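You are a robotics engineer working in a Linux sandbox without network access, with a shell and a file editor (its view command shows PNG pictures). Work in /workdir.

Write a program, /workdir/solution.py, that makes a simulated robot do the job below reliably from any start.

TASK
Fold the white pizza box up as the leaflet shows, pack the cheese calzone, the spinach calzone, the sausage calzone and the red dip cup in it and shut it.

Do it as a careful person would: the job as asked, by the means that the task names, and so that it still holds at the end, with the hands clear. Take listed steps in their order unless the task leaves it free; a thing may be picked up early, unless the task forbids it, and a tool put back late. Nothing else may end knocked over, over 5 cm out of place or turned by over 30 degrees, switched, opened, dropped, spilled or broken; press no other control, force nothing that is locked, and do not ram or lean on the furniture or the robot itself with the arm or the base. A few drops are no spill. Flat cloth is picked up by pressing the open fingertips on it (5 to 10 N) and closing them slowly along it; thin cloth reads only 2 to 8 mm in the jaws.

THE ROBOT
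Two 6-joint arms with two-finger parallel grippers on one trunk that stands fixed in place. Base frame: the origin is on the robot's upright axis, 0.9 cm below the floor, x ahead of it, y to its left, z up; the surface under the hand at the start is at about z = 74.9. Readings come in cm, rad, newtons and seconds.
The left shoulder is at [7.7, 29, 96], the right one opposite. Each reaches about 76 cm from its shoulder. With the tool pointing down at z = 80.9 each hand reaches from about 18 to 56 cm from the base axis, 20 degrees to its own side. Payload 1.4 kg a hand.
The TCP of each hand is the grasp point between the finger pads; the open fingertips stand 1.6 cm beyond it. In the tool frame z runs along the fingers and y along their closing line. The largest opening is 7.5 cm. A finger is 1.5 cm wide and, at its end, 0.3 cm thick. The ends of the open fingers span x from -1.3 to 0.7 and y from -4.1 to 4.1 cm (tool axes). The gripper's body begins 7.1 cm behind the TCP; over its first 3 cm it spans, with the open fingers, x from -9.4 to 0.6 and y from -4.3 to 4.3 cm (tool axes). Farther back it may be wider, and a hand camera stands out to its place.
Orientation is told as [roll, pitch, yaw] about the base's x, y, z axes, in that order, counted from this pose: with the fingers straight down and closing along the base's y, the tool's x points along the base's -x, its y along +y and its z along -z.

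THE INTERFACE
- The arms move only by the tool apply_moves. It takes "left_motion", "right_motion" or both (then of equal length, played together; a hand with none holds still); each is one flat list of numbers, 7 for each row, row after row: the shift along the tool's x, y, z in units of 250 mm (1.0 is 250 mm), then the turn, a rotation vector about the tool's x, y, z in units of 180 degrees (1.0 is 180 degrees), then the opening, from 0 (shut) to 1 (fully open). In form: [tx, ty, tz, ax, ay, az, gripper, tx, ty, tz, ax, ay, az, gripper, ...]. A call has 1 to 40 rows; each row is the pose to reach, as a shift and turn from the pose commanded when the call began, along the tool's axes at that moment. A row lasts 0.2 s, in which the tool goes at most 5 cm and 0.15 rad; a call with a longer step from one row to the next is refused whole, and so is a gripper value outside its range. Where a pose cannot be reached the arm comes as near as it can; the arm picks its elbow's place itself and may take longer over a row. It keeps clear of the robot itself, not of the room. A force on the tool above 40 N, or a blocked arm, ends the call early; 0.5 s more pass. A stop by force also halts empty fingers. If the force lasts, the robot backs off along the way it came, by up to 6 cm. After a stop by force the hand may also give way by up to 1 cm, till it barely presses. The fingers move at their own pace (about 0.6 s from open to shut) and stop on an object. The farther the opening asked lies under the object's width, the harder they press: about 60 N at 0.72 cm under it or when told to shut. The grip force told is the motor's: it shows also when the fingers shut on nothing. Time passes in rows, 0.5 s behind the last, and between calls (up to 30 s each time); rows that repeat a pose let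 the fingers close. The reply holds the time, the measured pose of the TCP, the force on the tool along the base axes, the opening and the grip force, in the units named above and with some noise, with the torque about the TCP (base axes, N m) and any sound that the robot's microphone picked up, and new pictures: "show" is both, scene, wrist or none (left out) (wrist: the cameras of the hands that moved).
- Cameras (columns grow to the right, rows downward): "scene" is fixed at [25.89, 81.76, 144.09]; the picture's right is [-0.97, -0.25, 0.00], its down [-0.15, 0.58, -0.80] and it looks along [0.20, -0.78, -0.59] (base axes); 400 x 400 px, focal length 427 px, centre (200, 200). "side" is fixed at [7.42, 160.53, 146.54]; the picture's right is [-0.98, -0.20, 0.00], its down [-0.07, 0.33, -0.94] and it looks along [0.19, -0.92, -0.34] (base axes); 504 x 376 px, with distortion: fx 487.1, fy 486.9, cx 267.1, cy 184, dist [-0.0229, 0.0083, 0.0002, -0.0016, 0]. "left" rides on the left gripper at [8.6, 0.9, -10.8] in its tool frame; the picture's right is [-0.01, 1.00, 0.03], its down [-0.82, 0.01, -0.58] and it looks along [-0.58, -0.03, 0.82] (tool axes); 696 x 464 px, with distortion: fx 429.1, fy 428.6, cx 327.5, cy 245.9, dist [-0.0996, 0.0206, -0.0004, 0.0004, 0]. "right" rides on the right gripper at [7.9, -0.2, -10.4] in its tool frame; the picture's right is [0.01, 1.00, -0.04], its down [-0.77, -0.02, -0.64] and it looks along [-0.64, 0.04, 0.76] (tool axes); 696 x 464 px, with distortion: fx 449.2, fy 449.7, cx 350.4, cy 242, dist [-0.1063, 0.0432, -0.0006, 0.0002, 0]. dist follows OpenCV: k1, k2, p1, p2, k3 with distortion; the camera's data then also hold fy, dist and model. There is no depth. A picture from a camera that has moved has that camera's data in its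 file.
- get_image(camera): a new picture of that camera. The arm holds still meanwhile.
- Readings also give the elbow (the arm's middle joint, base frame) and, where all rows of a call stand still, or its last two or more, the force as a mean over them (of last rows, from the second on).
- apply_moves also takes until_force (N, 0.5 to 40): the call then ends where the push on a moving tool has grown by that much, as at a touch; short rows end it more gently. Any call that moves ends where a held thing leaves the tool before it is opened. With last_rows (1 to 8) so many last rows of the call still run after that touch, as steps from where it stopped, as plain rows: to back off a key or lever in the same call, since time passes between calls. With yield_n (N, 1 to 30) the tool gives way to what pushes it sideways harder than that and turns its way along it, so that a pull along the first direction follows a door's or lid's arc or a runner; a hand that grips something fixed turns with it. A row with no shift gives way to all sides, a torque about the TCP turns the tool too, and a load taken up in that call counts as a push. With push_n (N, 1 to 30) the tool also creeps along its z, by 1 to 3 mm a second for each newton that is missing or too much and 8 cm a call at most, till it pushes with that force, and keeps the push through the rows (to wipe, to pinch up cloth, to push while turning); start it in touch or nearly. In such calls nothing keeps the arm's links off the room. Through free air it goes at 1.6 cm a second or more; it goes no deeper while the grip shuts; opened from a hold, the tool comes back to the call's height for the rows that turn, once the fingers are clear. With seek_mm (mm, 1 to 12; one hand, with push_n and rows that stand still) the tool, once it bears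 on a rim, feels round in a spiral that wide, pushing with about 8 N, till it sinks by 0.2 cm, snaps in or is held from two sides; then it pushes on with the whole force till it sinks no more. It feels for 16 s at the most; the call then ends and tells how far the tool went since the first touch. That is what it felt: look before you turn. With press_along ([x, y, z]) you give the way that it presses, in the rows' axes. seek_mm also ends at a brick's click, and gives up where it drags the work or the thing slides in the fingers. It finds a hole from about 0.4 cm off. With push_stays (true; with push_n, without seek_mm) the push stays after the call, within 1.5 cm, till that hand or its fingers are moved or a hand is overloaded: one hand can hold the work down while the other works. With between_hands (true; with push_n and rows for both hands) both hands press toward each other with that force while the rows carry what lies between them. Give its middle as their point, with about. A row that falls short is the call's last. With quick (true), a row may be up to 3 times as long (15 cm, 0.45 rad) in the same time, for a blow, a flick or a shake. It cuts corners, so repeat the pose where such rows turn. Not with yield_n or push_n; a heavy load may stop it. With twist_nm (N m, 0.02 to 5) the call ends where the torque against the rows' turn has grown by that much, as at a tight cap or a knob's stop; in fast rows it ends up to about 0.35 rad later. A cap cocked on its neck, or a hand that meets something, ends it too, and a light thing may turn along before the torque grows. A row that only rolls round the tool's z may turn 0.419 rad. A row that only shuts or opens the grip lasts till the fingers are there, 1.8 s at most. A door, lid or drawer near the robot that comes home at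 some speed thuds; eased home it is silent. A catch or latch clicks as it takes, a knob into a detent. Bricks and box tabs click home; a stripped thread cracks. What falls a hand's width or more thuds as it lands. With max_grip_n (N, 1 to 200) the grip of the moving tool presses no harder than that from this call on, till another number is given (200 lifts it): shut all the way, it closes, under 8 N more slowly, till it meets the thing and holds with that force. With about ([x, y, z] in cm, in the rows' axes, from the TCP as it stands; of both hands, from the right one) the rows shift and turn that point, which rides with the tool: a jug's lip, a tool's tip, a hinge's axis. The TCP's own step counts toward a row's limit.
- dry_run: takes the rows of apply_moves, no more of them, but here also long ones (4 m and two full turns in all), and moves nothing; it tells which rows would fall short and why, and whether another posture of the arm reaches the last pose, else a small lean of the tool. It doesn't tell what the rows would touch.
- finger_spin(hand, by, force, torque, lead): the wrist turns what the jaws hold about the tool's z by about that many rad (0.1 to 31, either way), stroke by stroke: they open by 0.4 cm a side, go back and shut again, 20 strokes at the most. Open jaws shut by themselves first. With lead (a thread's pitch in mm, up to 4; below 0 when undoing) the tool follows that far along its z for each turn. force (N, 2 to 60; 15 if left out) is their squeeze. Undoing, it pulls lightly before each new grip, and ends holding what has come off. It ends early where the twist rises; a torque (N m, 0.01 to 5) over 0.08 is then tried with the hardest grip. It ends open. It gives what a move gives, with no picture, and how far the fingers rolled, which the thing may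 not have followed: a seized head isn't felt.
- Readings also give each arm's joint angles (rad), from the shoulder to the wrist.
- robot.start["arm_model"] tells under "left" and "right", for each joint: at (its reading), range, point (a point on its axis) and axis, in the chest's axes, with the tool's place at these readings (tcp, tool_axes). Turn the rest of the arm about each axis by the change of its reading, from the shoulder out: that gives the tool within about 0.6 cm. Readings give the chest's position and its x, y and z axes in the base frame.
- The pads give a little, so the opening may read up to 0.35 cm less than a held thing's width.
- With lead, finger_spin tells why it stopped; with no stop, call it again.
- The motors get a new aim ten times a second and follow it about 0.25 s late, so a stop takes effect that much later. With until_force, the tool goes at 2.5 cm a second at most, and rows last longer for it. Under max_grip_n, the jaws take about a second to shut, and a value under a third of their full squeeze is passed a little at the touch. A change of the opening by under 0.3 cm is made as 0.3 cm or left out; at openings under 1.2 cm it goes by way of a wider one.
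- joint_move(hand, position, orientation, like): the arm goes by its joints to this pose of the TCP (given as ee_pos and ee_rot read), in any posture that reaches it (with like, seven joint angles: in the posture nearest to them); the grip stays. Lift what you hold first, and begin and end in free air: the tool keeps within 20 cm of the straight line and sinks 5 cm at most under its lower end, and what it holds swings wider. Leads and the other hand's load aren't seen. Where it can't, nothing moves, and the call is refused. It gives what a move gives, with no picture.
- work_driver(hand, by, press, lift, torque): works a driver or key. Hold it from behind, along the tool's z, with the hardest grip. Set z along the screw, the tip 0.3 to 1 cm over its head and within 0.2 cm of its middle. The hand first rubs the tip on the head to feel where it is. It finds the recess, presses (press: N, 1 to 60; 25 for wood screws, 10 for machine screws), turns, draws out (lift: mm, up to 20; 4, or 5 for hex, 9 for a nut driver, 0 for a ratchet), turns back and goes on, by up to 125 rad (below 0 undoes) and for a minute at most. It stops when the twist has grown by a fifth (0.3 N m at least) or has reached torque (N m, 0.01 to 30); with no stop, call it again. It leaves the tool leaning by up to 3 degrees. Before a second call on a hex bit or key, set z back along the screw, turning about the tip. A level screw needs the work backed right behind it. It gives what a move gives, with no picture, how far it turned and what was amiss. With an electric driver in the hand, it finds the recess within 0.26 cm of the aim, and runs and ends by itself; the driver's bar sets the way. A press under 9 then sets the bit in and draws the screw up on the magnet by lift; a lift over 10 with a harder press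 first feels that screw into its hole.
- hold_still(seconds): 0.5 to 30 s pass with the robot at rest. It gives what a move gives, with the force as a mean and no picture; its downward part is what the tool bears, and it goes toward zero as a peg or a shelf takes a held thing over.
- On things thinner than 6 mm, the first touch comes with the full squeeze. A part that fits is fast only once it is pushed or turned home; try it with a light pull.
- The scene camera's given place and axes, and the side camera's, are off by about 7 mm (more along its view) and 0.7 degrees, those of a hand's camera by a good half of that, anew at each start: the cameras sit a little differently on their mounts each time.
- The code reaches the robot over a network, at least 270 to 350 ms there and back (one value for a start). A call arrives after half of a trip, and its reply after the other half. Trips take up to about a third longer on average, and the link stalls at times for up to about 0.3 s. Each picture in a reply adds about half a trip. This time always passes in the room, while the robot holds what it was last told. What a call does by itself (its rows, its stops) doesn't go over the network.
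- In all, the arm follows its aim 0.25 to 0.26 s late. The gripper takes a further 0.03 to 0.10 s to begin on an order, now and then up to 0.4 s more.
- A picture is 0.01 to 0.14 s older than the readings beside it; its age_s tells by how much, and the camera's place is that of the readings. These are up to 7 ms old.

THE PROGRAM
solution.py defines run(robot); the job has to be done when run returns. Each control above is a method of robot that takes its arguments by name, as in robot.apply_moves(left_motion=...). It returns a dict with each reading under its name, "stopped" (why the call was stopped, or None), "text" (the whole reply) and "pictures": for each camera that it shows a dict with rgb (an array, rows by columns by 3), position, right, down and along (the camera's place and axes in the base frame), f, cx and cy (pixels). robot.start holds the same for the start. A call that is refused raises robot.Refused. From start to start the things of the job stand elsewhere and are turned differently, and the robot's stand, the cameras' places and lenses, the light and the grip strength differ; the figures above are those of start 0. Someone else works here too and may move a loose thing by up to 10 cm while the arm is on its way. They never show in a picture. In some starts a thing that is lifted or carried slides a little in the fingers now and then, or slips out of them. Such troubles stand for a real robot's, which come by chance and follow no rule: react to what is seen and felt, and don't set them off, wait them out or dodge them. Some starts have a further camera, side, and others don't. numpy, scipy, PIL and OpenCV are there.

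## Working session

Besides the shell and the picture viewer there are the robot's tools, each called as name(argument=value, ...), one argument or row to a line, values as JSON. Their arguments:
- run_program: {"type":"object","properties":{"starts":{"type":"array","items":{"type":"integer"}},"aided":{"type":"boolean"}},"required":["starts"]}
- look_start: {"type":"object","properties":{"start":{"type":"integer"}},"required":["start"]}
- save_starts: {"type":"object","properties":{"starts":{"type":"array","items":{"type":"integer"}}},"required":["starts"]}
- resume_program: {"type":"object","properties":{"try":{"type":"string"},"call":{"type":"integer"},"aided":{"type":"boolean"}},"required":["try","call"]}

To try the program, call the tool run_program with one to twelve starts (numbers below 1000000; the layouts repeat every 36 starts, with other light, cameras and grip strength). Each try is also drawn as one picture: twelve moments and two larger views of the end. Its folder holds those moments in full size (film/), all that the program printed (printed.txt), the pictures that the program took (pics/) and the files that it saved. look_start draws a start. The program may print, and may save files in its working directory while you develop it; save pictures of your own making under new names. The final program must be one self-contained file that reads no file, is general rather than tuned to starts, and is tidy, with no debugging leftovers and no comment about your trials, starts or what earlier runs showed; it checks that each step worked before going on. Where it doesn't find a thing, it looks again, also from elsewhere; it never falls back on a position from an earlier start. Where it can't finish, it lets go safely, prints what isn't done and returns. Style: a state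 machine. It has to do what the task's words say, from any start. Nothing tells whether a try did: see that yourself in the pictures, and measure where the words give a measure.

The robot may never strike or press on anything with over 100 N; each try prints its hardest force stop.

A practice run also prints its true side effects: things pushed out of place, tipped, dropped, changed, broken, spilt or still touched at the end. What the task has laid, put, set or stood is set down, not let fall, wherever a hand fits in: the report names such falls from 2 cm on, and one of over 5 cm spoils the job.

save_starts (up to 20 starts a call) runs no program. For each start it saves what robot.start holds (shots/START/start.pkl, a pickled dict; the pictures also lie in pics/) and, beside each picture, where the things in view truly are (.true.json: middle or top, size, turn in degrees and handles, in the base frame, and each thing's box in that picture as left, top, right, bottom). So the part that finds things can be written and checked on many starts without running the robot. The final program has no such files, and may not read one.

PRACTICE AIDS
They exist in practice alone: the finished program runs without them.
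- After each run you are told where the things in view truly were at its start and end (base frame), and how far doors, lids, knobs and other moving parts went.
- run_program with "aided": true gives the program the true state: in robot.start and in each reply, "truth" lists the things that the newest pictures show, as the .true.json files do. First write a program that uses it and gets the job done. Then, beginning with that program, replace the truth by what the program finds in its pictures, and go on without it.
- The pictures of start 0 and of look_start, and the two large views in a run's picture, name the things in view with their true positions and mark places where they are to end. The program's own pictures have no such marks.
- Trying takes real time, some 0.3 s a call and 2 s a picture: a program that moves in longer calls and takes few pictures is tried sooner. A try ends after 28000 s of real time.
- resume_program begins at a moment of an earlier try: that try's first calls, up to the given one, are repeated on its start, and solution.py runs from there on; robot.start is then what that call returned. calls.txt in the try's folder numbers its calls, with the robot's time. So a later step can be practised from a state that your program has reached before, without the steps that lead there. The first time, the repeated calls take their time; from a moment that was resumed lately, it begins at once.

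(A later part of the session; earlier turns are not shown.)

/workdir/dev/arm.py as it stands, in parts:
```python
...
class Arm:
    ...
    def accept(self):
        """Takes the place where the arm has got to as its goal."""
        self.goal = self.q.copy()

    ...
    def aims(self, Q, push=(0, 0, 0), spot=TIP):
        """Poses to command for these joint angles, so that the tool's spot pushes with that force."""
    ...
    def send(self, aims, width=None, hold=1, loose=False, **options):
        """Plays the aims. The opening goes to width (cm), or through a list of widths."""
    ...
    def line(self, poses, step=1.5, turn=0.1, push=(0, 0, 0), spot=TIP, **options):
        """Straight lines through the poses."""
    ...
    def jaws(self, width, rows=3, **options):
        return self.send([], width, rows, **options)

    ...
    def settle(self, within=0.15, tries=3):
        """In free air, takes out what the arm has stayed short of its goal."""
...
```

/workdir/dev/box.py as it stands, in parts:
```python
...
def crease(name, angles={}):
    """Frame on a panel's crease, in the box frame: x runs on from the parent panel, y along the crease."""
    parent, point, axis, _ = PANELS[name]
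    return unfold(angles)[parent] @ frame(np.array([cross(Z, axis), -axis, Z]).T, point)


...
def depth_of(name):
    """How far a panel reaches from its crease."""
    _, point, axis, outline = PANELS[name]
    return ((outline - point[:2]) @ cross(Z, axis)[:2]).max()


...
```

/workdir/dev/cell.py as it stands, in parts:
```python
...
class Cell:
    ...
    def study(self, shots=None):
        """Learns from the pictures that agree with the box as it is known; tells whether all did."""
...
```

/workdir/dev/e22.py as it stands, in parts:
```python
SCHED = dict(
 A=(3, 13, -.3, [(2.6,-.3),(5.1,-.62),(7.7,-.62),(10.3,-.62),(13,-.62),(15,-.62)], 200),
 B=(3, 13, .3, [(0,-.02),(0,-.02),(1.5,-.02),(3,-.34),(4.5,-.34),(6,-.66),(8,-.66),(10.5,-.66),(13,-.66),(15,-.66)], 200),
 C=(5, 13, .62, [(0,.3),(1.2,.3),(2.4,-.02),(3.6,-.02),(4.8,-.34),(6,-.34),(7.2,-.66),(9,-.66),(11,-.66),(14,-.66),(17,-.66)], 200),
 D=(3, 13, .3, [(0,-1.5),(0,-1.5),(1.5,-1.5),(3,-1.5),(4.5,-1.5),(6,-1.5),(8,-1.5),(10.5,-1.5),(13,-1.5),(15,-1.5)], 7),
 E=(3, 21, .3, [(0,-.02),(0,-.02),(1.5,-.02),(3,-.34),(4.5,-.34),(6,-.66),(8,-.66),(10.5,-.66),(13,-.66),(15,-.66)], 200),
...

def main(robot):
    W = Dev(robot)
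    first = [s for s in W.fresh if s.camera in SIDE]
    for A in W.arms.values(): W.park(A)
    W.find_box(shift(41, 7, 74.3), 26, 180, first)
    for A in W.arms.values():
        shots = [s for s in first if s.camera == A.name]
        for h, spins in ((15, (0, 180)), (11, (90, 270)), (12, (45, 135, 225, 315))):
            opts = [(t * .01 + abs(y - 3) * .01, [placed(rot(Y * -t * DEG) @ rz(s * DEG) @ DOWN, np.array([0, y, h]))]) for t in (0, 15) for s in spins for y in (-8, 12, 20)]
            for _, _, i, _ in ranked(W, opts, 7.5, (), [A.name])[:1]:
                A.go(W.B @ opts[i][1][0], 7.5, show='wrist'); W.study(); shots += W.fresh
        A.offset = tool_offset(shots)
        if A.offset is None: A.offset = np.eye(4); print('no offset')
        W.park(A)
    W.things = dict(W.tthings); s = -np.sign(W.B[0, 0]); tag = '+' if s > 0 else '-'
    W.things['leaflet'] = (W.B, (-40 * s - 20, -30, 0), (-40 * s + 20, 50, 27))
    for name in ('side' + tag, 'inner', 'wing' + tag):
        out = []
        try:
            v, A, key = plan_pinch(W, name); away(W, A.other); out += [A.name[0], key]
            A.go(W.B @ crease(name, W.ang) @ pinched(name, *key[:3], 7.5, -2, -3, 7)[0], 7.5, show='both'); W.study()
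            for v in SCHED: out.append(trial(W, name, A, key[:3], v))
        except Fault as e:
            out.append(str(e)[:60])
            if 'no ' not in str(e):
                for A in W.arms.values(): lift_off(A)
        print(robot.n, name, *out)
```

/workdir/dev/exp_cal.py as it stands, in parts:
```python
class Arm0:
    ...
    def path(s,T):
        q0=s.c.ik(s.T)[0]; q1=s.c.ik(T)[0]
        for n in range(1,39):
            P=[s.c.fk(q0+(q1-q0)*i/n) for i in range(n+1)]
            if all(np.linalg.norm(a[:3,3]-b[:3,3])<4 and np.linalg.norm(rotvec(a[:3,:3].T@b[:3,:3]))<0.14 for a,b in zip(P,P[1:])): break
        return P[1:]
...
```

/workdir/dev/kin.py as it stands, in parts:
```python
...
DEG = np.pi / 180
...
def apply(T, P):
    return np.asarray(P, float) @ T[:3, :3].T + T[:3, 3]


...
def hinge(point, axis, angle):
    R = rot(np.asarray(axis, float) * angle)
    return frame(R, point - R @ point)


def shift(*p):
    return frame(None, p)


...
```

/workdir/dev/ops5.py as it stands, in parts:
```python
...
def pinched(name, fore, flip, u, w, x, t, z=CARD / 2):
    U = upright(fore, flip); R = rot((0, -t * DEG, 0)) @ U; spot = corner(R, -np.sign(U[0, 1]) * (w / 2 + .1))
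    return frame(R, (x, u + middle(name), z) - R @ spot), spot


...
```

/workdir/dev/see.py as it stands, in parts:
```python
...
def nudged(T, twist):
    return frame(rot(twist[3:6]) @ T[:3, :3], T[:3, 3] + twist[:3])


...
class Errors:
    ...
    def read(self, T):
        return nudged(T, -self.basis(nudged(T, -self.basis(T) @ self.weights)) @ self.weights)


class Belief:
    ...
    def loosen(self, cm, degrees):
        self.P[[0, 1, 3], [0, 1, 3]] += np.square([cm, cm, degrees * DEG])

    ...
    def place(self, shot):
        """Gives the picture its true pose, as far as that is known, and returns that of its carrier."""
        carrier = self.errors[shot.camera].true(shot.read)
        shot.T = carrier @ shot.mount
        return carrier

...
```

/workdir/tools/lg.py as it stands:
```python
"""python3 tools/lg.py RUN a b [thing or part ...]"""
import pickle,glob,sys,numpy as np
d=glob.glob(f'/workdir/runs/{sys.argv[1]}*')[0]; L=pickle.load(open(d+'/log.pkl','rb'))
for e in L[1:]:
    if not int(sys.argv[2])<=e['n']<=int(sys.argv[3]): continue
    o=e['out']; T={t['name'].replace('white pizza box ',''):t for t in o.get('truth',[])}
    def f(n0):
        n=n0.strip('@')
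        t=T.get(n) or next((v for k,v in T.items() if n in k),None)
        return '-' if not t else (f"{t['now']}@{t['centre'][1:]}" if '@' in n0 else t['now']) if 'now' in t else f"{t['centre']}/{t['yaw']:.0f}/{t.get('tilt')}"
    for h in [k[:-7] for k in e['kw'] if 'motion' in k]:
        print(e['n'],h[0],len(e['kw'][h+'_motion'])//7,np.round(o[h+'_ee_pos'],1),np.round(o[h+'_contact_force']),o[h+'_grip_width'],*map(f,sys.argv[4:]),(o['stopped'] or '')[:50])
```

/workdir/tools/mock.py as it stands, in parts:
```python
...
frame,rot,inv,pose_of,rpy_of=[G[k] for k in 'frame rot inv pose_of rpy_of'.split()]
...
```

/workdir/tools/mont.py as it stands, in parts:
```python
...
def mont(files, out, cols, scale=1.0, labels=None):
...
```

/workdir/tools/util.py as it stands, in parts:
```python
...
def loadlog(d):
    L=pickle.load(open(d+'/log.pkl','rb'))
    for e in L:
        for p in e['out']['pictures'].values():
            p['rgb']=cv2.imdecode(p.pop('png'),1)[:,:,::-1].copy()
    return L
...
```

run_program(
  starts=[37,40,43,57,65],
  aided=true,
)

```text
start 37: the program ran to its end; ended at 345 s after 146 calls; force stops 1, the hardest at 40 N; side effects: none; picture: runs/065_start37/film.png
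truly, at the start (base frame, cm): white pizza box middle [44.6, 11.2, 73.4], turned 159.0 degrees; cheese calzone middle [59.7, -37.8, 74.3], turned -35.0 degrees; white pizza box inside top [44.6, 11.1, 73.6], turned 159.0 degrees; spinach calzone middle [69.2, 30.2, 74.3], turned 45.0 degrees; sausage calzone middle [31.9, 38.5, 74.3], turned 71.0 degrees; red dip cup middle [30.1, -39.9, 74.6], turned -95.0 degrees; white pizza box right side middle [32.6, 15.8, 73.4], turned to 0.0 degrees (shut 90.0, open 0.0); white pizza box right back ear middle [28.0, 3.4, 73.4], turned to 0.0 degrees (shut 90.0, open 0.0); white pizza box right front ear middle [37.3, 28.2, 73.4], turned to -0.0 degrees (shut 90.0, open 0.0); white pizza box lid flap middle [31.1, -24.8, 73.4], turned to 0.0 degrees (shut 90.0, open 0.0); white pizza box back wall middle [39.9, -1.2, 73.4], turned to -0.0 degrees (shut 90.0, open 0.0); white pizza box front wall middle [49.3, 23.7, 73.4], turned to -0.0 degrees (shut 90.0, open 0.0); white pizza box wall top middle [50.4, 26.5, 73.4], turned to -0.0 degrees (shut 90.0, open 0.0); white pizza box inner wall middle [51.4, 29.3, 73.4], turned to 0.0 degrees (shut 90.0, open 0.0); white pizza box right lid wing middle [24.2, -9.4, 73.4], turned to 0.0 degrees (shut 90.0, open 0.0); white pizza box left side middle [56.6, 6.7, 73.4], turned to 0.0 degrees (shut 90.0, open 0.0)
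truly, at the end (base frame, cm): white pizza box middle [47.1, 7.9, 73.5], turned 163.0 degrees; cheese calzone middle [59.7, -37.8, 74.3], turned -35.0 degrees; white pizza box inside top [47.0, 7.7, 73.6], turned 163.0 degrees; spinach calzone middle [69.2, 30.2, 74.3], turned 45.0 degrees; sausage calzone middle [31.9, 38.5, 74.3], turned 71.0 degrees; red dip cup middle [30.1, -39.9, 74.6], turned -95.0 degrees; white pizza box right lid wing middle [27.8, -13.8, 73.5], turned to 0.2 degrees (shut 90.0, open 0.0); white pizza box right back ear middle [30.9, -0.9, 73.5], turned to 0.4 degrees (shut 90.0, open 0.0); white pizza box lid middle [39.2, -17.0, 73.4], turned to 0.1 degrees (shut 90.0, open 0.0); white pizza box back wall middle [43.1, -4.8, 73.5], turned to -0.1 degrees (shut 90.0, open 0.0); white pizza box lid flap middle [35.5, -28.8, 73.5], turned to 0.1 degrees (shut 90.0, open 0.0); white pizza box right side middle [34.8, 11.7, 73.5], turned to 0.0 degrees (shut 90.0, open 0.0); white pizza box left lid wing middle [50.4, -20.9, 73.5], turned to 0.0 degrees (shut 90.0, open 0.0); white pizza box left back ear middle [55.3, -8.6, 73.5], turned to 0.0 degrees (shut 90.0, open 0.0); white pizza box right front ear middle [38.8, 24.4, 73.5], turned to 0.0 degrees (shut 90.0, open 0.0); white pizza box left side middle [59.3, 4.0, 73.5], turned to 0.0 degrees (shut 90.0, open 0.0)
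truly, parts that move: white pizza box right side turns from 90 (shut) to 0 (open) degrees: 0 at the start, 0 to 13.4 on the way, 0 at the end; white pizza box right back ear turns from 90 (shut) to 0 (open) degrees: 0 at the start, 0 to 0.5 on the way, 0.4 at the end; white pizza box right front ear turns from 90 (shut) to 0 (open) degrees: -0 at the start, -0 to -0 on the way, 0 at the end; white pizza box lid flap turns from 90 (shut) to 0 (open) degrees: 0 at the start, 0 to 0.1 on the way, 0.1 at the end; white pizza box back wall turns from 90 (shut) to 0 (open) degrees: -0 at the start, -0.1 to -0 on the way, -0.1 at the end; white pizza box front wall turns from 90 (shut) to 0 (open) degrees: -0 at the start, -0.1 to 0.1 on the way, 0 at the end; white pizza box wall top turns from 90 (shut) to 0 (open) degrees: -0 at the start, -0.3 to 6.5 on the way, -0.2 at the end; white pizza box inner wall turns from 90 (shut) to 0 (open) degrees: 0 at the start, -0.1 to 12 on the way, 0.4 at the end
57 side+ r (-20, 1, 3, 36) A:13/l2.8g3,10 B:12/l3.0g1,9 C:0/l4.2g0,0 D:0/l3.1g1,0 right arm: stopped in row 2 (right hand): the force on the t
100 inner l (0, 1, 0, 46) A:15/l2.7g4,10 B:15/l2.9g4,8 C:16/l4.0g0,5 D:15/l3.0g4,6 E:14/l3.1g5,11
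146 wing+ r (10, 1, -4, 36) A:15/l1.8g4,12 B:0/l1.8g5,0 C:0/l4.2g0,0 D:0/l2.6g5,0 E:15/l2.5g1,16
calls 146 cpu 8.1

start 40: the program ran to its end; ended at 142 s after 61 calls; force stops 0; side effects: calzone box roll is still touched; calzone box inner is still touched; picture: runs/065_start40/film.png
truly, at the start (base frame, cm): white pizza box middle [47.8, 12.9, 74.3], turned -167.0 degrees; cheese calzone middle [53.7, 49.6, 75.2], turned -90.0 degrees; white pizza box inside top [47.8, 12.7, 74.5], turned -167.0 degrees; spinach calzone middle [75.0, -23.3, 75.2], turned -135.0 degrees; sausage calzone middle [39.8, 50.2, 75.2], turned 90.0 degrees; red dip cup middle [49.9, -36.9, 75.5], turned 29.0 degrees; white pizza box right front ear middle [32.3, 22.9, 74.3], turned to -0.0 degrees (shut 90.0, open 0.0); white pizza box front wall middle [44.7, 25.9, 74.3], turned to -0.0 degrees (shut 90.0, open 0.0); white pizza box wall top middle [44.0, 28.8, 74.3], turned to -0.0 degrees (shut 90.0, open 0.0); white pizza box right side middle [35.3, 10.0, 74.3], turned to 0.0 degrees (shut 90.0, open 0.0); white pizza box inner wall middle [43.3, 31.6, 74.3], turned to 0.0 degrees (shut 90.0, open 0.0); white pizza box left front ear middle [57.2, 28.8, 74.3], turned to -0.0 degrees (shut 90.0, open 0.0); white pizza box right lid wing middle [42.4, -15.6, 74.3], turned to 0.0 degrees (shut 90.0, open 0.0); white pizza box right back ear middle [38.4, -2.9, 74.3], turned to 0.0 degrees (shut 90.0, open 0.0); white pizza box left side middle [60.2, 15.9, 74.3], turned to 0.0 degrees (shut 90.0, open 0.0); white pizza box back wall middle [50.9, -0.1, 74.3], turned to -0.0 degrees (shut 90.0, open 0.0)
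truly, at the end (base frame, cm): white pizza box middle [48.5, 13.0, 74.3], turned -167.0 degrees; cheese calzone middle [53.7, 49.6, 75.2], turned -90.0 degrees; white pizza box inside top [48.5, 12.8, 74.5], turned -167.0 degrees; spinach calzone middle [75.0, -23.3, 75.2], turned -135.0 degrees; sausage calzone middle [39.8, 50.2, 75.2], turned 90.0 degrees; red dip cup middle [49.9, -36.9, 75.5], turned 29.0 degrees; white pizza box inner wall middle [44.2, 31.7, 74.4], turned to 0.7 degrees (shut 90.0, open 0.0); white pizza box wall top middle [44.8, 28.9, 74.3], turned to -0.0 degrees (shut 90.0, open 0.0); white pizza box front wall middle [45.5, 26.0, 74.3], turned to -0.1 degrees (shut 90.0, open 0.0); white pizza box right front ear middle [33.0, 23.1, 74.4], turned to 0.1 degrees (shut 90.0, open 0.0); white pizza box left front ear middle [58.0, 28.7, 74.3], turned to 0.0 degrees (shut 90.0, open 0.0); white pizza box right side middle [36.0, 10.1, 74.4], turned to 2.2 degrees (shut 90.0, open 0.0); white pizza box left side middle [61.0, 15.8, 74.3], turned to 0.0 degrees (shut 90.0, open 0.0); white pizza box back wall middle [51.4, 0.0, 74.3], turned to 0.0 degrees (shut 90.0, open 0.0); white pizza box right back ear middle [38.9, -2.8, 74.4], turned to 0.0 degrees (shut 90.0, open 0.0); white pizza box left back ear middle [63.9, 2.9, 74.3], turned to 0.0 degrees (shut 90.0, open 0.0)
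truly, parts that move: white pizza box right front ear turns from 90 (shut) to 0 (open) degrees: -0 at the start, -0 to 0.1 on the way, 0.1 at the end; white pizza box front wall turns from 90 (shut) to 0 (open) degrees: -0 at the start, -0.1 to 0.2 on the way, -0.1 at the end; white pizza box wall top turns from 90 (shut) to 0 (open) degrees: -0 at the start, -0 to -0 on the way, -0 at the end; white pizza box right side turns from 90 (shut) to 0 (open) degrees: 0 at the start, 0 to 17.4 on the way, 2.2 at the end; white pizza box inner wall turns from 90 (shut) to 0 (open) degrees: 0 at the start, 0 to 0.7 on the way, 0.7 at the end; white pizza box left front ear turns from 90 (shut) to 0 (open) degrees: -0 at the start, -0 to -0 on the way, 0 at the end; white pizza box right lid wing turns from 90 (shut) to 0 (open) degrees: 0 at the start, 0 to 0 on the way, 0 at the end; white pizza box right back ear turns from 90 (shut) to 0 (open) degrees: 0 at the start, 0 to 0 on the way, 0 at the end
no offset
54 side+ l (10, -1, -6, 36) A:15/l1.7g4,12 B:16/l1.7g5,11 C:16/l3.3g0,11 D:16/l2.5g2,10 E:17/l2.0g2,13
Traceback (most recent call last):
  File "solution.py", line 1433, in run
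    main(r)
  File "solution.py", line 1397, in main
    for v in SCHED: out.append(trial(W, name, A, key[:3], v))
  File "solution.py", line 1366, in trial
    fit = W.box.fit(W.fresh[0]); Tt = inv(H) @ nudged(W.box.place(W.fresh[0]), fit['move']); tl = np.arcsin(-Tt[2, 1] * np.sign(Tt[0, 1])) / DEG
TypeError: 'NoneType' object is not subscriptable
calls 61 cpu 5.6

start 43: the program ran to its end; ended at 362 s after 154 calls; force stops 0; side effects: none; picture: runs/065_start43/film.png
truly, at the start (base frame, cm): white pizza box middle [44.5, 5.7, 73.8], turned 165.0 degrees; cheese calzone middle [34.0, 35.0, 74.7], turned 25.0 degrees; white pizza box inside top [44.4, 5.5, 74.0], turned 165.0 degrees; spinach calzone middle [49.7, 50.0, 74.7], turned -79.0 degrees; sausage calzone middle [58.2, -32.2, 74.7], turned 52.0 degrees; red dip cup middle [56.1, -42.5, 75.0], turned 37.0 degrees; white pizza box right front ear middle [35.6, 21.9, 73.8], turned to -0.0 degrees (shut 90.0, open 0.0); white pizza box right side middle [32.1, 9.1, 73.8], turned to 0.0 degrees (shut 90.0, open 0.0); white pizza box front wall middle [48.0, 18.6, 73.8], turned to -0.0 degrees (shut 90.0, open 0.0); white pizza box wall top middle [48.8, 21.4, 73.8], turned to -0.0 degrees (shut 90.0, open 0.0); white pizza box inner wall middle [49.6, 24.3, 73.8], turned to 0.0 degrees (shut 90.0, open 0.0); white pizza box lid flap middle [34.2, -31.4, 73.8], turned to 0.0 degrees (shut 90.0, open 0.0); white pizza box right back ear middle [28.6, -3.7, 73.8], turned to 0.0 degrees (shut 90.0, open 0.0); white pizza box left front ear middle [60.3, 15.1, 73.8], turned to -0.0 degrees (shut 90.0, open 0.0); white pizza box back wall middle [40.9, -7.1, 73.8], turned to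 -0.0 degrees (shut 90.0, open 0.0); white pizza box left side middle [56.8, 2.3, 73.8], turned to 0.0 degrees (shut 90.0, open 0.0)
truly, at the end (base frame, cm): white pizza box middle [47.3, 3.9, 73.8], turned 168.0 degrees; cheese calzone middle [34.0, 35.0, 74.7], turned 25.0 degrees; white pizza box inside top [47.2, 3.8, 74.0], turned 168.0 degrees; spinach calzone middle [49.7, 50.0, 74.7], turned -79.0 degrees; sausage calzone middle [58.2, -32.2, 74.7], turned 52.0 degrees; red dip cup middle [56.1, -42.5, 75.0], turned 37.0 degrees; white pizza box right lid wing middle [30.1, -19.4, 73.8], turned to 0.1 degrees (shut 90.0, open 0.0); white pizza box lid middle [41.7, -21.6, 73.8], turned to 0.0 degrees (shut 90.0, open 0.0); white pizza box right back ear middle [31.9, -6.3, 73.9], turned to 0.1 degrees (shut 90.0, open 0.0); white pizza box lid flap middle [39.1, -33.7, 73.8], turned to 0.0 degrees (shut 90.0, open 0.0); white pizza box back wall middle [44.4, -9.1, 73.8], turned to 0.0 degrees (shut 90.0, open 0.0); white pizza box left lid wing middle [53.2, -24.5, 73.8], turned to 0.0 degrees (shut 90.0, open 0.0); white pizza box right side middle [34.7, 6.7, 73.9], turned to 1.0 degrees (shut 90.0, open 0.0); white pizza box left back ear middle [57.0, -11.7, 73.8], turned to 0.2 degrees (shut 90.0, open 0.0); white pizza box right front ear middle [37.6, 19.6, 73.9], turned to 0.7 degrees (shut 90.0, open 0.0); white pizza box left side middle [59.8, 1.2, 73.8], turned to 0.0 degrees (shut 90.0, open 0.0)
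truly, parts that move: white pizza box right front ear turns from 90 (shut) to 0 (open) degrees: -0 at the start, -0 to 0.7 on the way, 0.7 at the end; white pizza box right side turns from 90 (shut) to 0 (open) degrees: 0 at the start, 0 to 14.1 on the way, 1 at the end; white pizza box front wall turns from 90 (shut) to 0 (open) degrees: -0 at the start, -0.1 to -0 on the way, 0 at the end; white pizza box wall top turns from 90 (shut) to 0 (open) degrees: -0 at the start, -0.3 to 6.6 on the way, -0.1 at the end; white pizza box inner wall turns from 90 (shut) to 0 (open) degrees: 0 at the start, 0 to 13.5 on the way, 0.2 at the end; white pizza box lid flap turns from 90 (shut) to 0 (open) degrees: 0 at the start, 0 to 0 on the way, 0 at the end; white pizza box right back ear turns from 90 (shut) to 0 (open) degrees: 0 at the start, 0 to 0.2 on the way, 0.1 at the end; white pizza box left front ear turns from 90 (shut) to 0 (open) degrees: -0 at the start, -0 to -0 on the way, 0 at the end
56 side+ r (-10, 1, 6, 36) A:0/l1.9g3,0 B:0/l2.9g0,0 C:0/l4.3g0,0 D:0/l2.8g1,0 E:14/l2.8g0,9
108 inner l (0, 1, 0, 46) A:14/l2.6g2,6 B:0/l3.1g3,0 C:0/l3.9g0,0 D:15/l2.6g3,8 E:16/l2.4g3,14
154 wing+ r (0, 1, 0, 36) A:0/l2.1g9,0 B:0/l2.3g6,0 C:0/l5.3g5,0 D:14/l3.2g4,8 E:16/l2.8g4,15
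calls 154 cpu 7.1

start 57: the program ran to its end; ended at 352 s after 147 calls; force stops 0; side effects: none; picture: runs/065_start57/film.png
truly, at the start (base frame, cm): white pizza box middle [49.9, 4.8, 74.5], turned 153.0 degrees; cheese calzone middle [71.8, 36.2, 75.4], turned -106.0 degrees; white pizza box inside top [49.8, 4.6, 74.7], turned 153.0 degrees; spinach calzone middle [31.7, -42.6, 75.4], turned 174.0 degrees; sausage calzone middle [46.0, 39.8, 75.4], turned -56.0 degrees; red dip cup middle [57.3, -47.8, 75.7], turned 101.0 degrees; white pizza box right lid wing middle [27.3, -13.4, 74.5], turned to 0.0 degrees (shut 90.0, open 0.0); white pizza box right side middle [38.5, 10.7, 74.5], turned to 0.0 degrees (shut 90.0, open 0.0); white pizza box lid middle [37.9, -18.4, 74.5], turned to 0.0 degrees (shut 90.0, open 0.0); white pizza box right front ear middle [44.6, 22.4, 74.5], turned to -0.0 degrees (shut 90.0, open 0.0); white pizza box right back ear middle [32.5, -1.1, 74.5], turned to 0.0 degrees (shut 90.0, open 0.0); white pizza box back wall middle [43.8, -7.1, 74.5], turned to -0.0 degrees (shut 90.0, open 0.0); white pizza box lid flap middle [32.3, -29.4, 74.5], turned to 0.0 degrees (shut 90.0, open 0.0); white pizza box front wall middle [56.0, 16.6, 74.5], turned to -0.0 degrees (shut 90.0, open 0.0); white pizza box left lid wing middle [48.3, -24.2, 74.5], turned to 0.0 degrees (shut 90.0, open 0.0); white pizza box wall top middle [57.4, 19.3, 74.5], turned to -0.0 degrees (shut 90.0, open 0.0)
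truly, at the end (base frame, cm): white pizza box middle [52.6, 2.0, 74.5], turned 157.0 degrees; cheese calzone middle [71.8, 36.2, 75.4], turned -106.0 degrees; white pizza box inside top [52.6, 1.8, 74.7], turned 157.0 degrees; spinach calzone middle [31.7, -42.6, 75.4], turned 174.0 degrees; sausage calzone middle [46.0, 39.8, 75.4], turned -56.0 degrees; red dip cup middle [57.3, -47.8, 75.7], turned 101.0 degrees; white pizza box right lid wing middle [31.3, -17.7, 74.5], turned to 0.1 degrees (shut 90.0, open 0.0); white pizza box lid middle [42.3, -22.0, 74.5], turned to 0.1 degrees (shut 90.0, open 0.0); white pizza box right back ear middle [35.6, -5.1, 74.5], turned to 0.2 degrees (shut 90.0, open 0.0); white pizza box lid flap middle [37.4, -33.3, 74.5], turned to 0.5 degrees (shut 90.0, open 0.0); white pizza box back wall middle [47.4, -10.2, 74.5], turned to -0.1 degrees (shut 90.0, open 0.0); white pizza box left lid wing middle [53.0, -27.0, 74.5], turned to 0.1 degrees (shut 90.0, open 0.0); white pizza box right side middle [40.9, 7.1, 74.5], turned to 0.0 degrees (shut 90.0, open 0.0); white pizza box left back ear middle [59.1, -15.2, 74.5], turned to 0.0 degrees (shut 90.0, open 0.0); white pizza box right front ear middle [46.1, 19.2, 74.5], turned to 0.0 degrees (shut 90.0, open 0.0); white pizza box left side middle [64.4, -3.1, 74.5], turned to 0.0 degrees (shut 90.0, open 0.0)
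truly, parts that move: white pizza box right lid wing turns from 90 (shut) to 0 (open) degrees: 0 at the start, 0 to 2.2 on the way, 0.1 at the end; white pizza box right side turns from 90 (shut) to 0 (open) degrees: 0 at the start, 0 to 0.2 on the way, 0 at the end; white pizza box lid turns from 90 (shut) to 0 (open) degrees: 0 at the start, 0 to 0.1 on the way, 0.1 at the end; white pizza box right front ear turns from 90 (shut) to 0 (open) degrees: -0 at the start, -0 to -0 on the way, 0 at the end; white pizza box right back ear turns from 90 (shut) to 0 (open) degrees: 0 at the start, 0 to 0.2 on the way, 0.2 at the end; white pizza box back wall turns from 90 (shut) to 0 (open) degrees: -0 at the start, -0.1 to -0 on the way, -0.1 at the end; white pizza box lid flap turns from 90 (shut) to 0 (open) degrees: 0 at the start, 0 to 0.5 on the way, 0.5 at the end; white pizza box front wall turns from 90 (shut) to 0 (open) degrees: -0 at the start, -0 to 0.1 on the way, -0 at the end
59 side+ r (-20, 1, 3, 36) A:0/l2.7g0,0 B:0/l2.7g0,0 C:0/l4.7g0,0 D:0/l2.5g2,0 E:0/l2.7g0,0
104 inner l (-20, 1, 2.5, 36) A:0/l2.7g2,0 B:0/l3.4g2,0 C:0/l4.3g0,0 D:15/l3.4g1,6 E:0/l3.6g1,0
147 wing+ r (0, 1, 0, 46) A:0/l1.9g9,0 B:0/l2.6g6,0 C:0/l2.8g0,0 D:0/l2.0g3,0 E:0/l2.2g8,0
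calls 147 cpu 7.2

start 65: the program ran to its end; ended at 344 s after 145 calls; force stops 0; side effects: none; picture: runs/065_start65/film.png
truly, at the start (base frame, cm): white pizza box middle [45.3, 1.0, 74.0], turned 174.0 degrees; cheese calzone middle [46.8, 27.3, 74.9], turned -25.0 degrees; white pizza box inside top [45.3, 0.8, 74.1], turned 174.0 degrees; spinach calzone middle [67.3, 27.2, 74.9], turned -26.0 degrees; sausage calzone middle [58.1, -41.2, 74.9], turned 1.0 degrees; red dip cup middle [43.9, -43.1, 75.1], turned 96.0 degrees; white pizza box right back ear middle [31.2, -10.8, 74.0], turned to 0.0 degrees (shut 90.0, open 0.0); white pizza box right lid wing middle [30.7, -24.1, 74.0], turned to 0.0 degrees (shut 90.0, open 0.0); white pizza box back wall middle [43.9, -12.3, 74.0], turned to -0.0 degrees (shut 90.0, open 0.0); white pizza box lid middle [42.5, -25.0, 74.0], turned to 0.0 degrees (shut 90.0, open 0.0); white pizza box right side middle [32.6, 2.3, 74.0], turned to 0.0 degrees (shut 90.0, open 0.0); white pizza box lid flap middle [41.2, -37.3, 74.0], turned to 0.0 degrees (shut 90.0, open 0.0); white pizza box left lid wing middle [54.2, -26.7, 74.0], turned to 0.0 degrees (shut 90.0, open 0.0); white pizza box right front ear middle [34.0, 15.5, 74.0], turned to -0.0 degrees (shut 90.0, open 0.0); white pizza box left back ear middle [56.6, -13.6, 74.0], turned to 0.0 degrees (shut 90.0, open 0.0); white pizza box inner wall middle [47.4, 20.1, 74.0], turned to 0.0 degrees (shut 90.0, open 0.0)
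truly, at the end (base frame, cm): white pizza box middle [47.5, 1.0, 74.0], turned 179.0 degrees; cheese calzone middle [46.9, 27.6, 74.9], turned -22.0 degrees; white pizza box inside top [47.5, 0.8, 74.1], turned 179.0 degrees; spinach calzone middle [67.3, 27.2, 74.9], turned -26.0 degrees; sausage calzone middle [58.3, -41.3, 74.9], turned 1.0 degrees; red dip cup middle [43.9, -43.1, 75.1], turned 96.0 degrees; white pizza box right lid wing middle [35.1, -25.3, 74.0], turned to 0.0 degrees (shut 90.0, open 0.0); white pizza box lid middle [47.0, -25.2, 74.0], turned to -0.0 degrees (shut 90.0, open 0.0); white pizza box right back ear middle [34.5, -12.0, 74.2], turned to 0.0 degrees (shut 90.0, open 0.0); white pizza box lid flap middle [46.7, -37.5, 74.0], turned to 0.1 degrees (shut 90.0, open 0.0); white pizza box back wall middle [47.2, -12.4, 74.0], turned to 0.0 degrees (shut 90.0, open 0.0); white pizza box left lid wing middle [58.8, -25.8, 74.0], turned to 0.0 degrees (shut 90.0, open 0.0); white pizza box right side middle [34.7, 1.2, 74.2], turned to 4.8 degrees (shut 90.0, open 0.0); white pizza box left back ear middle [60.0, -12.6, 74.0], turned to 0.0 degrees (shut 90.0, open 0.0); white pizza box right front ear middle [35.0, 14.5, 74.2], turned to 0.0 degrees (shut 90.0, open 0.0); white pizza box inner wall middle [48.0, 20.2, 74.0], turned to 0.2 degrees (shut 90.0, open 0.0)
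truly, parts that move: white pizza box right back ear turns from 90 (shut) to 0 (open) degrees: 0 at the start, 0 to 0 on the way, 0 at the end; white pizza box right lid wing turns from 90 (shut) to 0 (open) degrees: 0 at the start, 0 to 5.5 on the way, 0 at the end; white pizza box back wall turns from 90 (shut) to 0 (open) degrees: -0 at the start, -0.1 to -0 on the way, 0 at the end; white pizza box lid turns from 90 (shut) to 0 (open) degrees: 0 at the start, 0 to 0.1 on the way, -0 at the end; white pizza box right side turns from 90 (shut) to 0 (open) degrees: 0 at the start, 0 to 21.1 on the way, 4.8 at the end; white pizza box lid flap turns from 90 (shut) to 0 (open) degrees: 0 at the start, 0 to 0.1 on the way, 0.1 at the end; white pizza box left lid wing turns from 90 (shut) to 0 (open) degrees: 0 at the start, 0 to 0 on the way, 0 at the end; white pizza box right front ear turns from 90 (shut) to 0 (open) degrees: -0 at the start, -0 to 0.1 on the way, 0 at the end
57 side+ r (-20, 1, 0, 36) A:0/l4.1g3,0 B:16/l3.6g4,10 C:20/l6.0g5,12 D:19/l2.9g1,10 E:21/l1.7g4,13
101 inner l (-10, 1, 0, 46) A:0/l2.3g4,0 B:0/l3.0g1,0 C:14/l4.1g0,6 D:15/l2.6g4,7 E:15/l2.8g3,11
145 wing+ r (0, 1, 0, 36) A:0/l2.6g5,0 B:0/l2.8g5,0 C:0/l4.9g8,0 D:0/l2.3g6,0 E:0/l1.9g8,0
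calls 145 cpu 7.3
```

```bash
cd /workdir && python3 tools/lg.py 065_start65 101 145 'right lid wing@' | cut -c1-100; cat > tmp/v.py <<'EOF'
import sys; sys.path.insert(0,'/workdir/tools')
from util import *; from mont import mont
d=glob.glob(f'/workdir/runs/{sys.argv[1]}*')[0]; L=loadlog(d); cam=sys.argv[2]; ns=[int(a) for a in sys.argv[5:]]
ims=[];lab=[]
for e in L:
    if e['n'] in ns or (len(ns)==2 and ns[0]<=e['n']<=ns[1]):
        for c,p in e['out']['pictures'].items():
            if c[0] in cam: ims.append(p['rgb'][:,:,::-1].copy()); lab.append(f"{e['n']} {c}")
mont(ims,'/workdir/tmp/a.png',int(sys.argv[3]),float(sys.argv[4]),lab)
EOF
python3 tmp/v.py 065_start65 r 2 1 136 145
```

```text
101 l 6 [49.  19.2 82.2] [ 5. -2. -1.] 7.49 0.0@[-24.1, 74.0] 
102 l 14 [27.  43.4 96.4] [4. 0. 1.] 7.49 0.0@[-24.1, 74.0] 
103 r 19 [ 31.8 -25.5  82.6] [ 1. -0.  2.] 7.46 0.0@[-24.1, 74.0] 
104 r 5 [ 32.  -25.7  77.7] [0. 1. 2.] 7.46 0.0@[-24.1, 74.0] 
105 r 6 [ 32.1 -25.7  75.8] [-0.  2.  4.] 7.46 0.0@[-24.1, 74.0] 
106 r 3 [ 32.  -25.6  75.8] [0. 1. 6.] 7.46 0.0@[-24.1, 74.0] 
107 r 7 [ 31.8 -25.7  75.9] [-2.  2.  7.] 4.19 1.3@[-24.4, 74.0] 
108 r 4 [ 31.8 -25.6  75.8] [-0.  0. 16.] 4.19 1.2@[-24.4, 74.0] 
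109 r 10 [ 31.9 -25.6  76.1] [1. 1. 4.] 3.74 5.5@[-24.4, 74.2] stopped in row 6 (right hand): the he
110 r 5 [ 31.9 -25.7  76.2] [-3.  1. 15.] 3.82 0.0@[-24.4, 74.0] 
111 r 3 [ 31.3 -25.4  77.6] [ 2.  2. -3.] 7.49 0.0@[-24.4, 74.0] 
112 r 7 [ 31.4 -25.6  82.9] [ 4.  0. -1.] 7.49 0.0@[-24.4, 74.0] 
113 r 5 [ 33.  -25.8  77.7] [-0.  1.  2.] 7.49 0.0@[-24.4, 74.0] 
114 r 2 [ 33.1 -26.2  77.7] [-2.  1.  1.] 7.49 0.0@[-24.4, 74.0] 
115 r 6 [ 33.2 -26.2  75.8] [-1.  2.  6.] 7.49 0.0@[-24.4, 74.0] 
116 r 3 [ 33.2 -26.2  75.7] [-2.  3. 10.] 7.49 0.0@[-24.4, 74.0] 
117 r 7 [ 33.1 -26.3  75.8] [-2.  2. 10.] 4.84 1.1@[-24.6, 74.0] 
118 r 4 [ 33.  -26.2  75.8] [-1.  4. 17.] 4.84 1.1@[-24.6, 74.0] 
119 r 14 [ 33.2 -26.3  76.2] [-3.  1. 14.] 3.69 0.0@[-24.6, 74.0] 
120 r 3 [ 32.8 -26.2  77.5] [ 2.  1. -2.] 7.49 0.0@[-24.7, 74.0] 
121 r 7 [ 32.5 -26.   83. ] [ 4.  0. -1.] 7.49 0.0@[-24.7, 74.0] 
122 r 5 [ 34.  -26.4  77.7] [-0.  1.  2.] 7.49 0.0@[-24.7, 74.0] 
123 r 6 [ 34.2 -26.4  75.6] [-1.  0.  5.] 7.49 0.0@[-24.7, 74.0] 
124 r 3 [ 34.2 -26.5  75.6] [-0.  2.  9.] 7.49 0.0@[-24.7, 74.0] 
125 r 7 [ 34.1 -26.6  75.7] [-2.  2. 10.] 5.2 2.1@[-24.9, 74.1] 
126 r 4 [ 34.  -26.5  75.6] [-1.  4. 20.] 5.2 1.9@[-24.9, 74.1] 
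127 r 15 [ 34.2 -26.6  76.2] [-4.  0. 15.] 3.69 0.0@[-24.9, 74.0] 
128 r 3 [ 33.6 -26.6  77.6] [ 2.  2. -2.] 7.49 0.0@[-25.0, 74.0] 
129 r 7 [ 33.6 -26.3  83.2] [ 4.  1. -2.] 7.49 0.0@[-25.0, 74.0] 
130 r 5 [ 35.  -26.7  77.7] [0. 2. 2.] 7.49 0.0@[-25.0, 74.0] 
131 r 6 [ 35.1 -26.8  75.8] [-1.  1.  5.] 7.49 0.0@[-25.0, 74.0] 
132 r 3 [ 35.1 -26.7  75.7] [-1.  2.  8.] 7.49 0.0@[-25.0, 74.0] 
133 r 7 [ 34.8 -26.9  75.8] [-2.  3. 10.] 4.81 1.3@[-25.1, 74.0] 
134 r 4 [ 34.7 -26.8  75.8] [-2.  2. 16.] 4.81 1.3@[-25.1, 74.0] 
135 r 14 [ 35.5 -26.8  76.1] [-1.  1. 14.] 3.38 0.2@[-25.1, 74.0] 
136 r 3 [ 35.  -26.9  77.5] [ 1.  1. -2.] 7.46 0.2@[-25.1, 74.0] 
137 r 7 [ 34.3 -26.4  83.1] [ 4.  1. -0.] 7.46 0.2@[-25.1, 74.0] 
138 r 5 [ 35.5 -26.8  77.8] [1. 1. 2.] 7.46 0.2@[-25.1, 74.0] 
139 r 6 [ 35.7 -26.9  75.9] [1. 2. 6.] 7.46 0.2@[-25.1, 74.0] 
140 r 3 [ 35.6 -26.9  75.9] [1. 3. 7.] 7.46 0.2@[-25.1, 74.0] 
141 r 7 [ 35.2 -27.   75.8] [-1.  4. 11.] 4.81 0.9@[-25.2, 74.0] 
142 r 4 [ 34.8 -26.8  75.5] [-2.  5. 26.] 4.81 0.7@[-25.2, 74.0] 
143 r 15 [ 35.4 -26.8  76.1] [-1.  1. 24.] 3.77 0.0@[-25.2, 74.0] 
144 r 3 [ 34.8 -27.   77.4] [ 2.  1. -1.] 7.46 0.0@[-25.3, 74.0] 
145 r 7 [ 35.1 -26.8  83.1] [4. 1. 0.] 7.46 0.0@[-25.3, 74.0] 
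```

View /workdir/tmp/a.png

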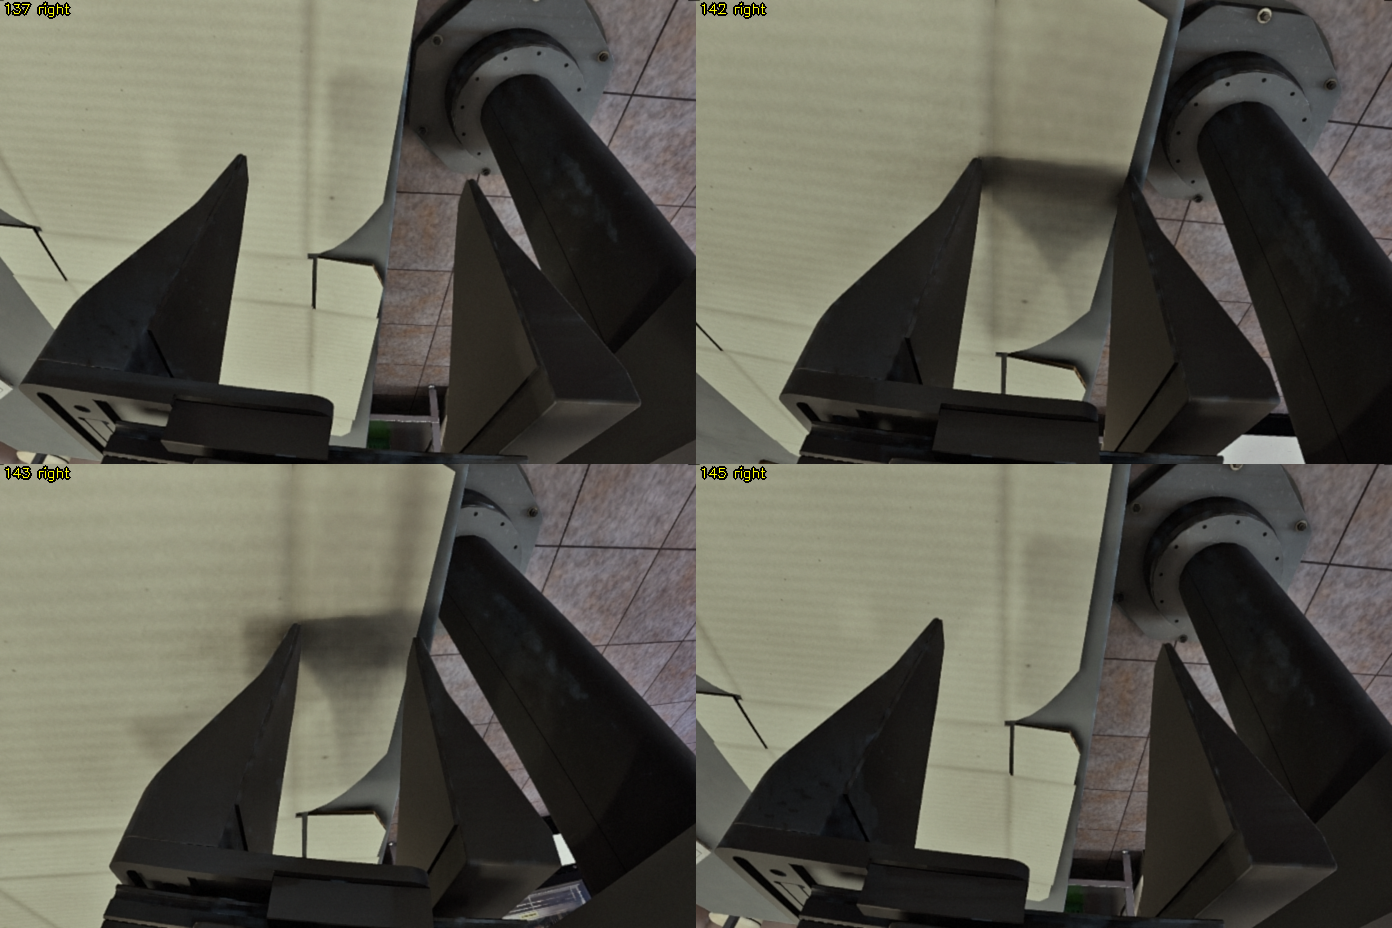

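```bash
cd /workdir && python3 - <<'EOF'
s=open('dev/e22.py').read()
main=s[s.index('def main'):]
new='''SCHED = dict(a=(3, 13, 0), b=(3, 21, 0), c=(3, 21, 7), d=(1, 21, 7))


def trial(W, name, A, k, v):
    lean, F, P = SCHED[v]
    C = crease(name, W.ang); D = depth_of(name) - (.28 if name == 'inner' else 0); w = 7.5; inside = w + .1 - D - .4
    pose = lambda *a: pinched(name, *a); H = W.B @ C; out = f'\\n {v}:'
    def st(pic=False):
        s = f' {A.width - D:.2f}g{A.squeeze:.0f}a{W.tru[name] + (W.tru["rim"] if name == "inner" else 0):.1f}'
        fit = W.box.fit(W.fresh[0]) if W.fresh else None
        if fit:
            Tt = inv(H) @ nudged(W.box.place(W.fresh[0]), fit['move']) @ A.offset; sp = pose(*k, A.width, 0, 0)[1]
            s += f'[l{np.arcsin(-Tt[2, 1] * np.sign(Tt[0, 1])) / DEG:.1f} i{apply(Tt, sp)[0]:.1f} f{A.force @ H[:3, 0]:.0f}]'
        return s
    T, spot = pose(*k, w, -inside, -lean)
    A.line(H @ shift(0, 0, 2) @ T, width=w); A.settle(.2)
    A.line([H @ shift(0, 0, 1) @ T, H @ T, H @ shift(0, 0, -.25) @ T], step=.8)
    A.accept(); A.send(A.aims([A.goal] * 2, (0, 0, -5), spot * [1, -.1, 1])); W.box.loosen(.5, 1)
    A.send([A.cmd] * 6, np.linspace(7.5, D + .6, 7)[1:], loose=True); out += st(); A.accept(); push = -F * Z - P * H[:3, 0]
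    A.send(A.aims([A.goal] * 3, push, spot * [1, .5, 1]), show='wrist'); out += st()
    for dw in (.28, -.04): A.jaws(D + dw, 1, loose=True); out += st()
    spot = pose(*k, A.width, 0, 0)[1]; T0 = A.pose(); c = apply(T0, spot); out += ' |'
    for t in (2, 4, 7, 14):
        A.line(hinge(c, -H[:3, 1], t * DEG) @ T0, push=push, spot=spot, loose=True, hold=0, show='wrist' if t in (4, 14) else 'none'); out += st()
    A.accept(); A.line([shift(0, 0, 1.2) @ A.pose()] * 2, width=7.5, max_grip_n=200)
    A.line([shift(0, 0, 3) @ A.pose(), H @ pose(*k, 7.5, -2, 0, 7)[0]], show='both'); W.box.loosen(.7, 1.5); W.box.doubt[name] = 2; W.study()
    return out


'''
open('dev/e23.py','w').write(new+main.replace("('side' + tag, 'inner', 'wing' + tag)","('side' + tag, 'inner')"))
EOF
./mk kin cam box solid see arm cell dev ops5 e23 && python3 tools/mock.py 1 | cut -c1-200 | head -3
```

```text
63 side+ r (-20, 1, 3, 36) 
 a: 0.60g10a0.0 0.60g10a0.0[l3.3 i-1.1 f0] 0.28g10a0.0 -0.04g10a0.0 | -0.04g10a0.0 -0.04g10a0.0[l2.0 i-1.4 f0] -0.04g10a0.0 -0.04g10a0.0[l-10.2 i-1.6 f0] 
 b: 0.60g10a0.0 0.60g10a0.0[l4.8 i-2.6 f0] 0.28g10a0.0 -0.04g10a0.0 | -0.04g10a0.0 -0.04g10a0.0[l0.3 i-1.9 f0] -0.04g10a0.0 -0.04g10a0.0[l-12.6 i0.1 f0] 
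```

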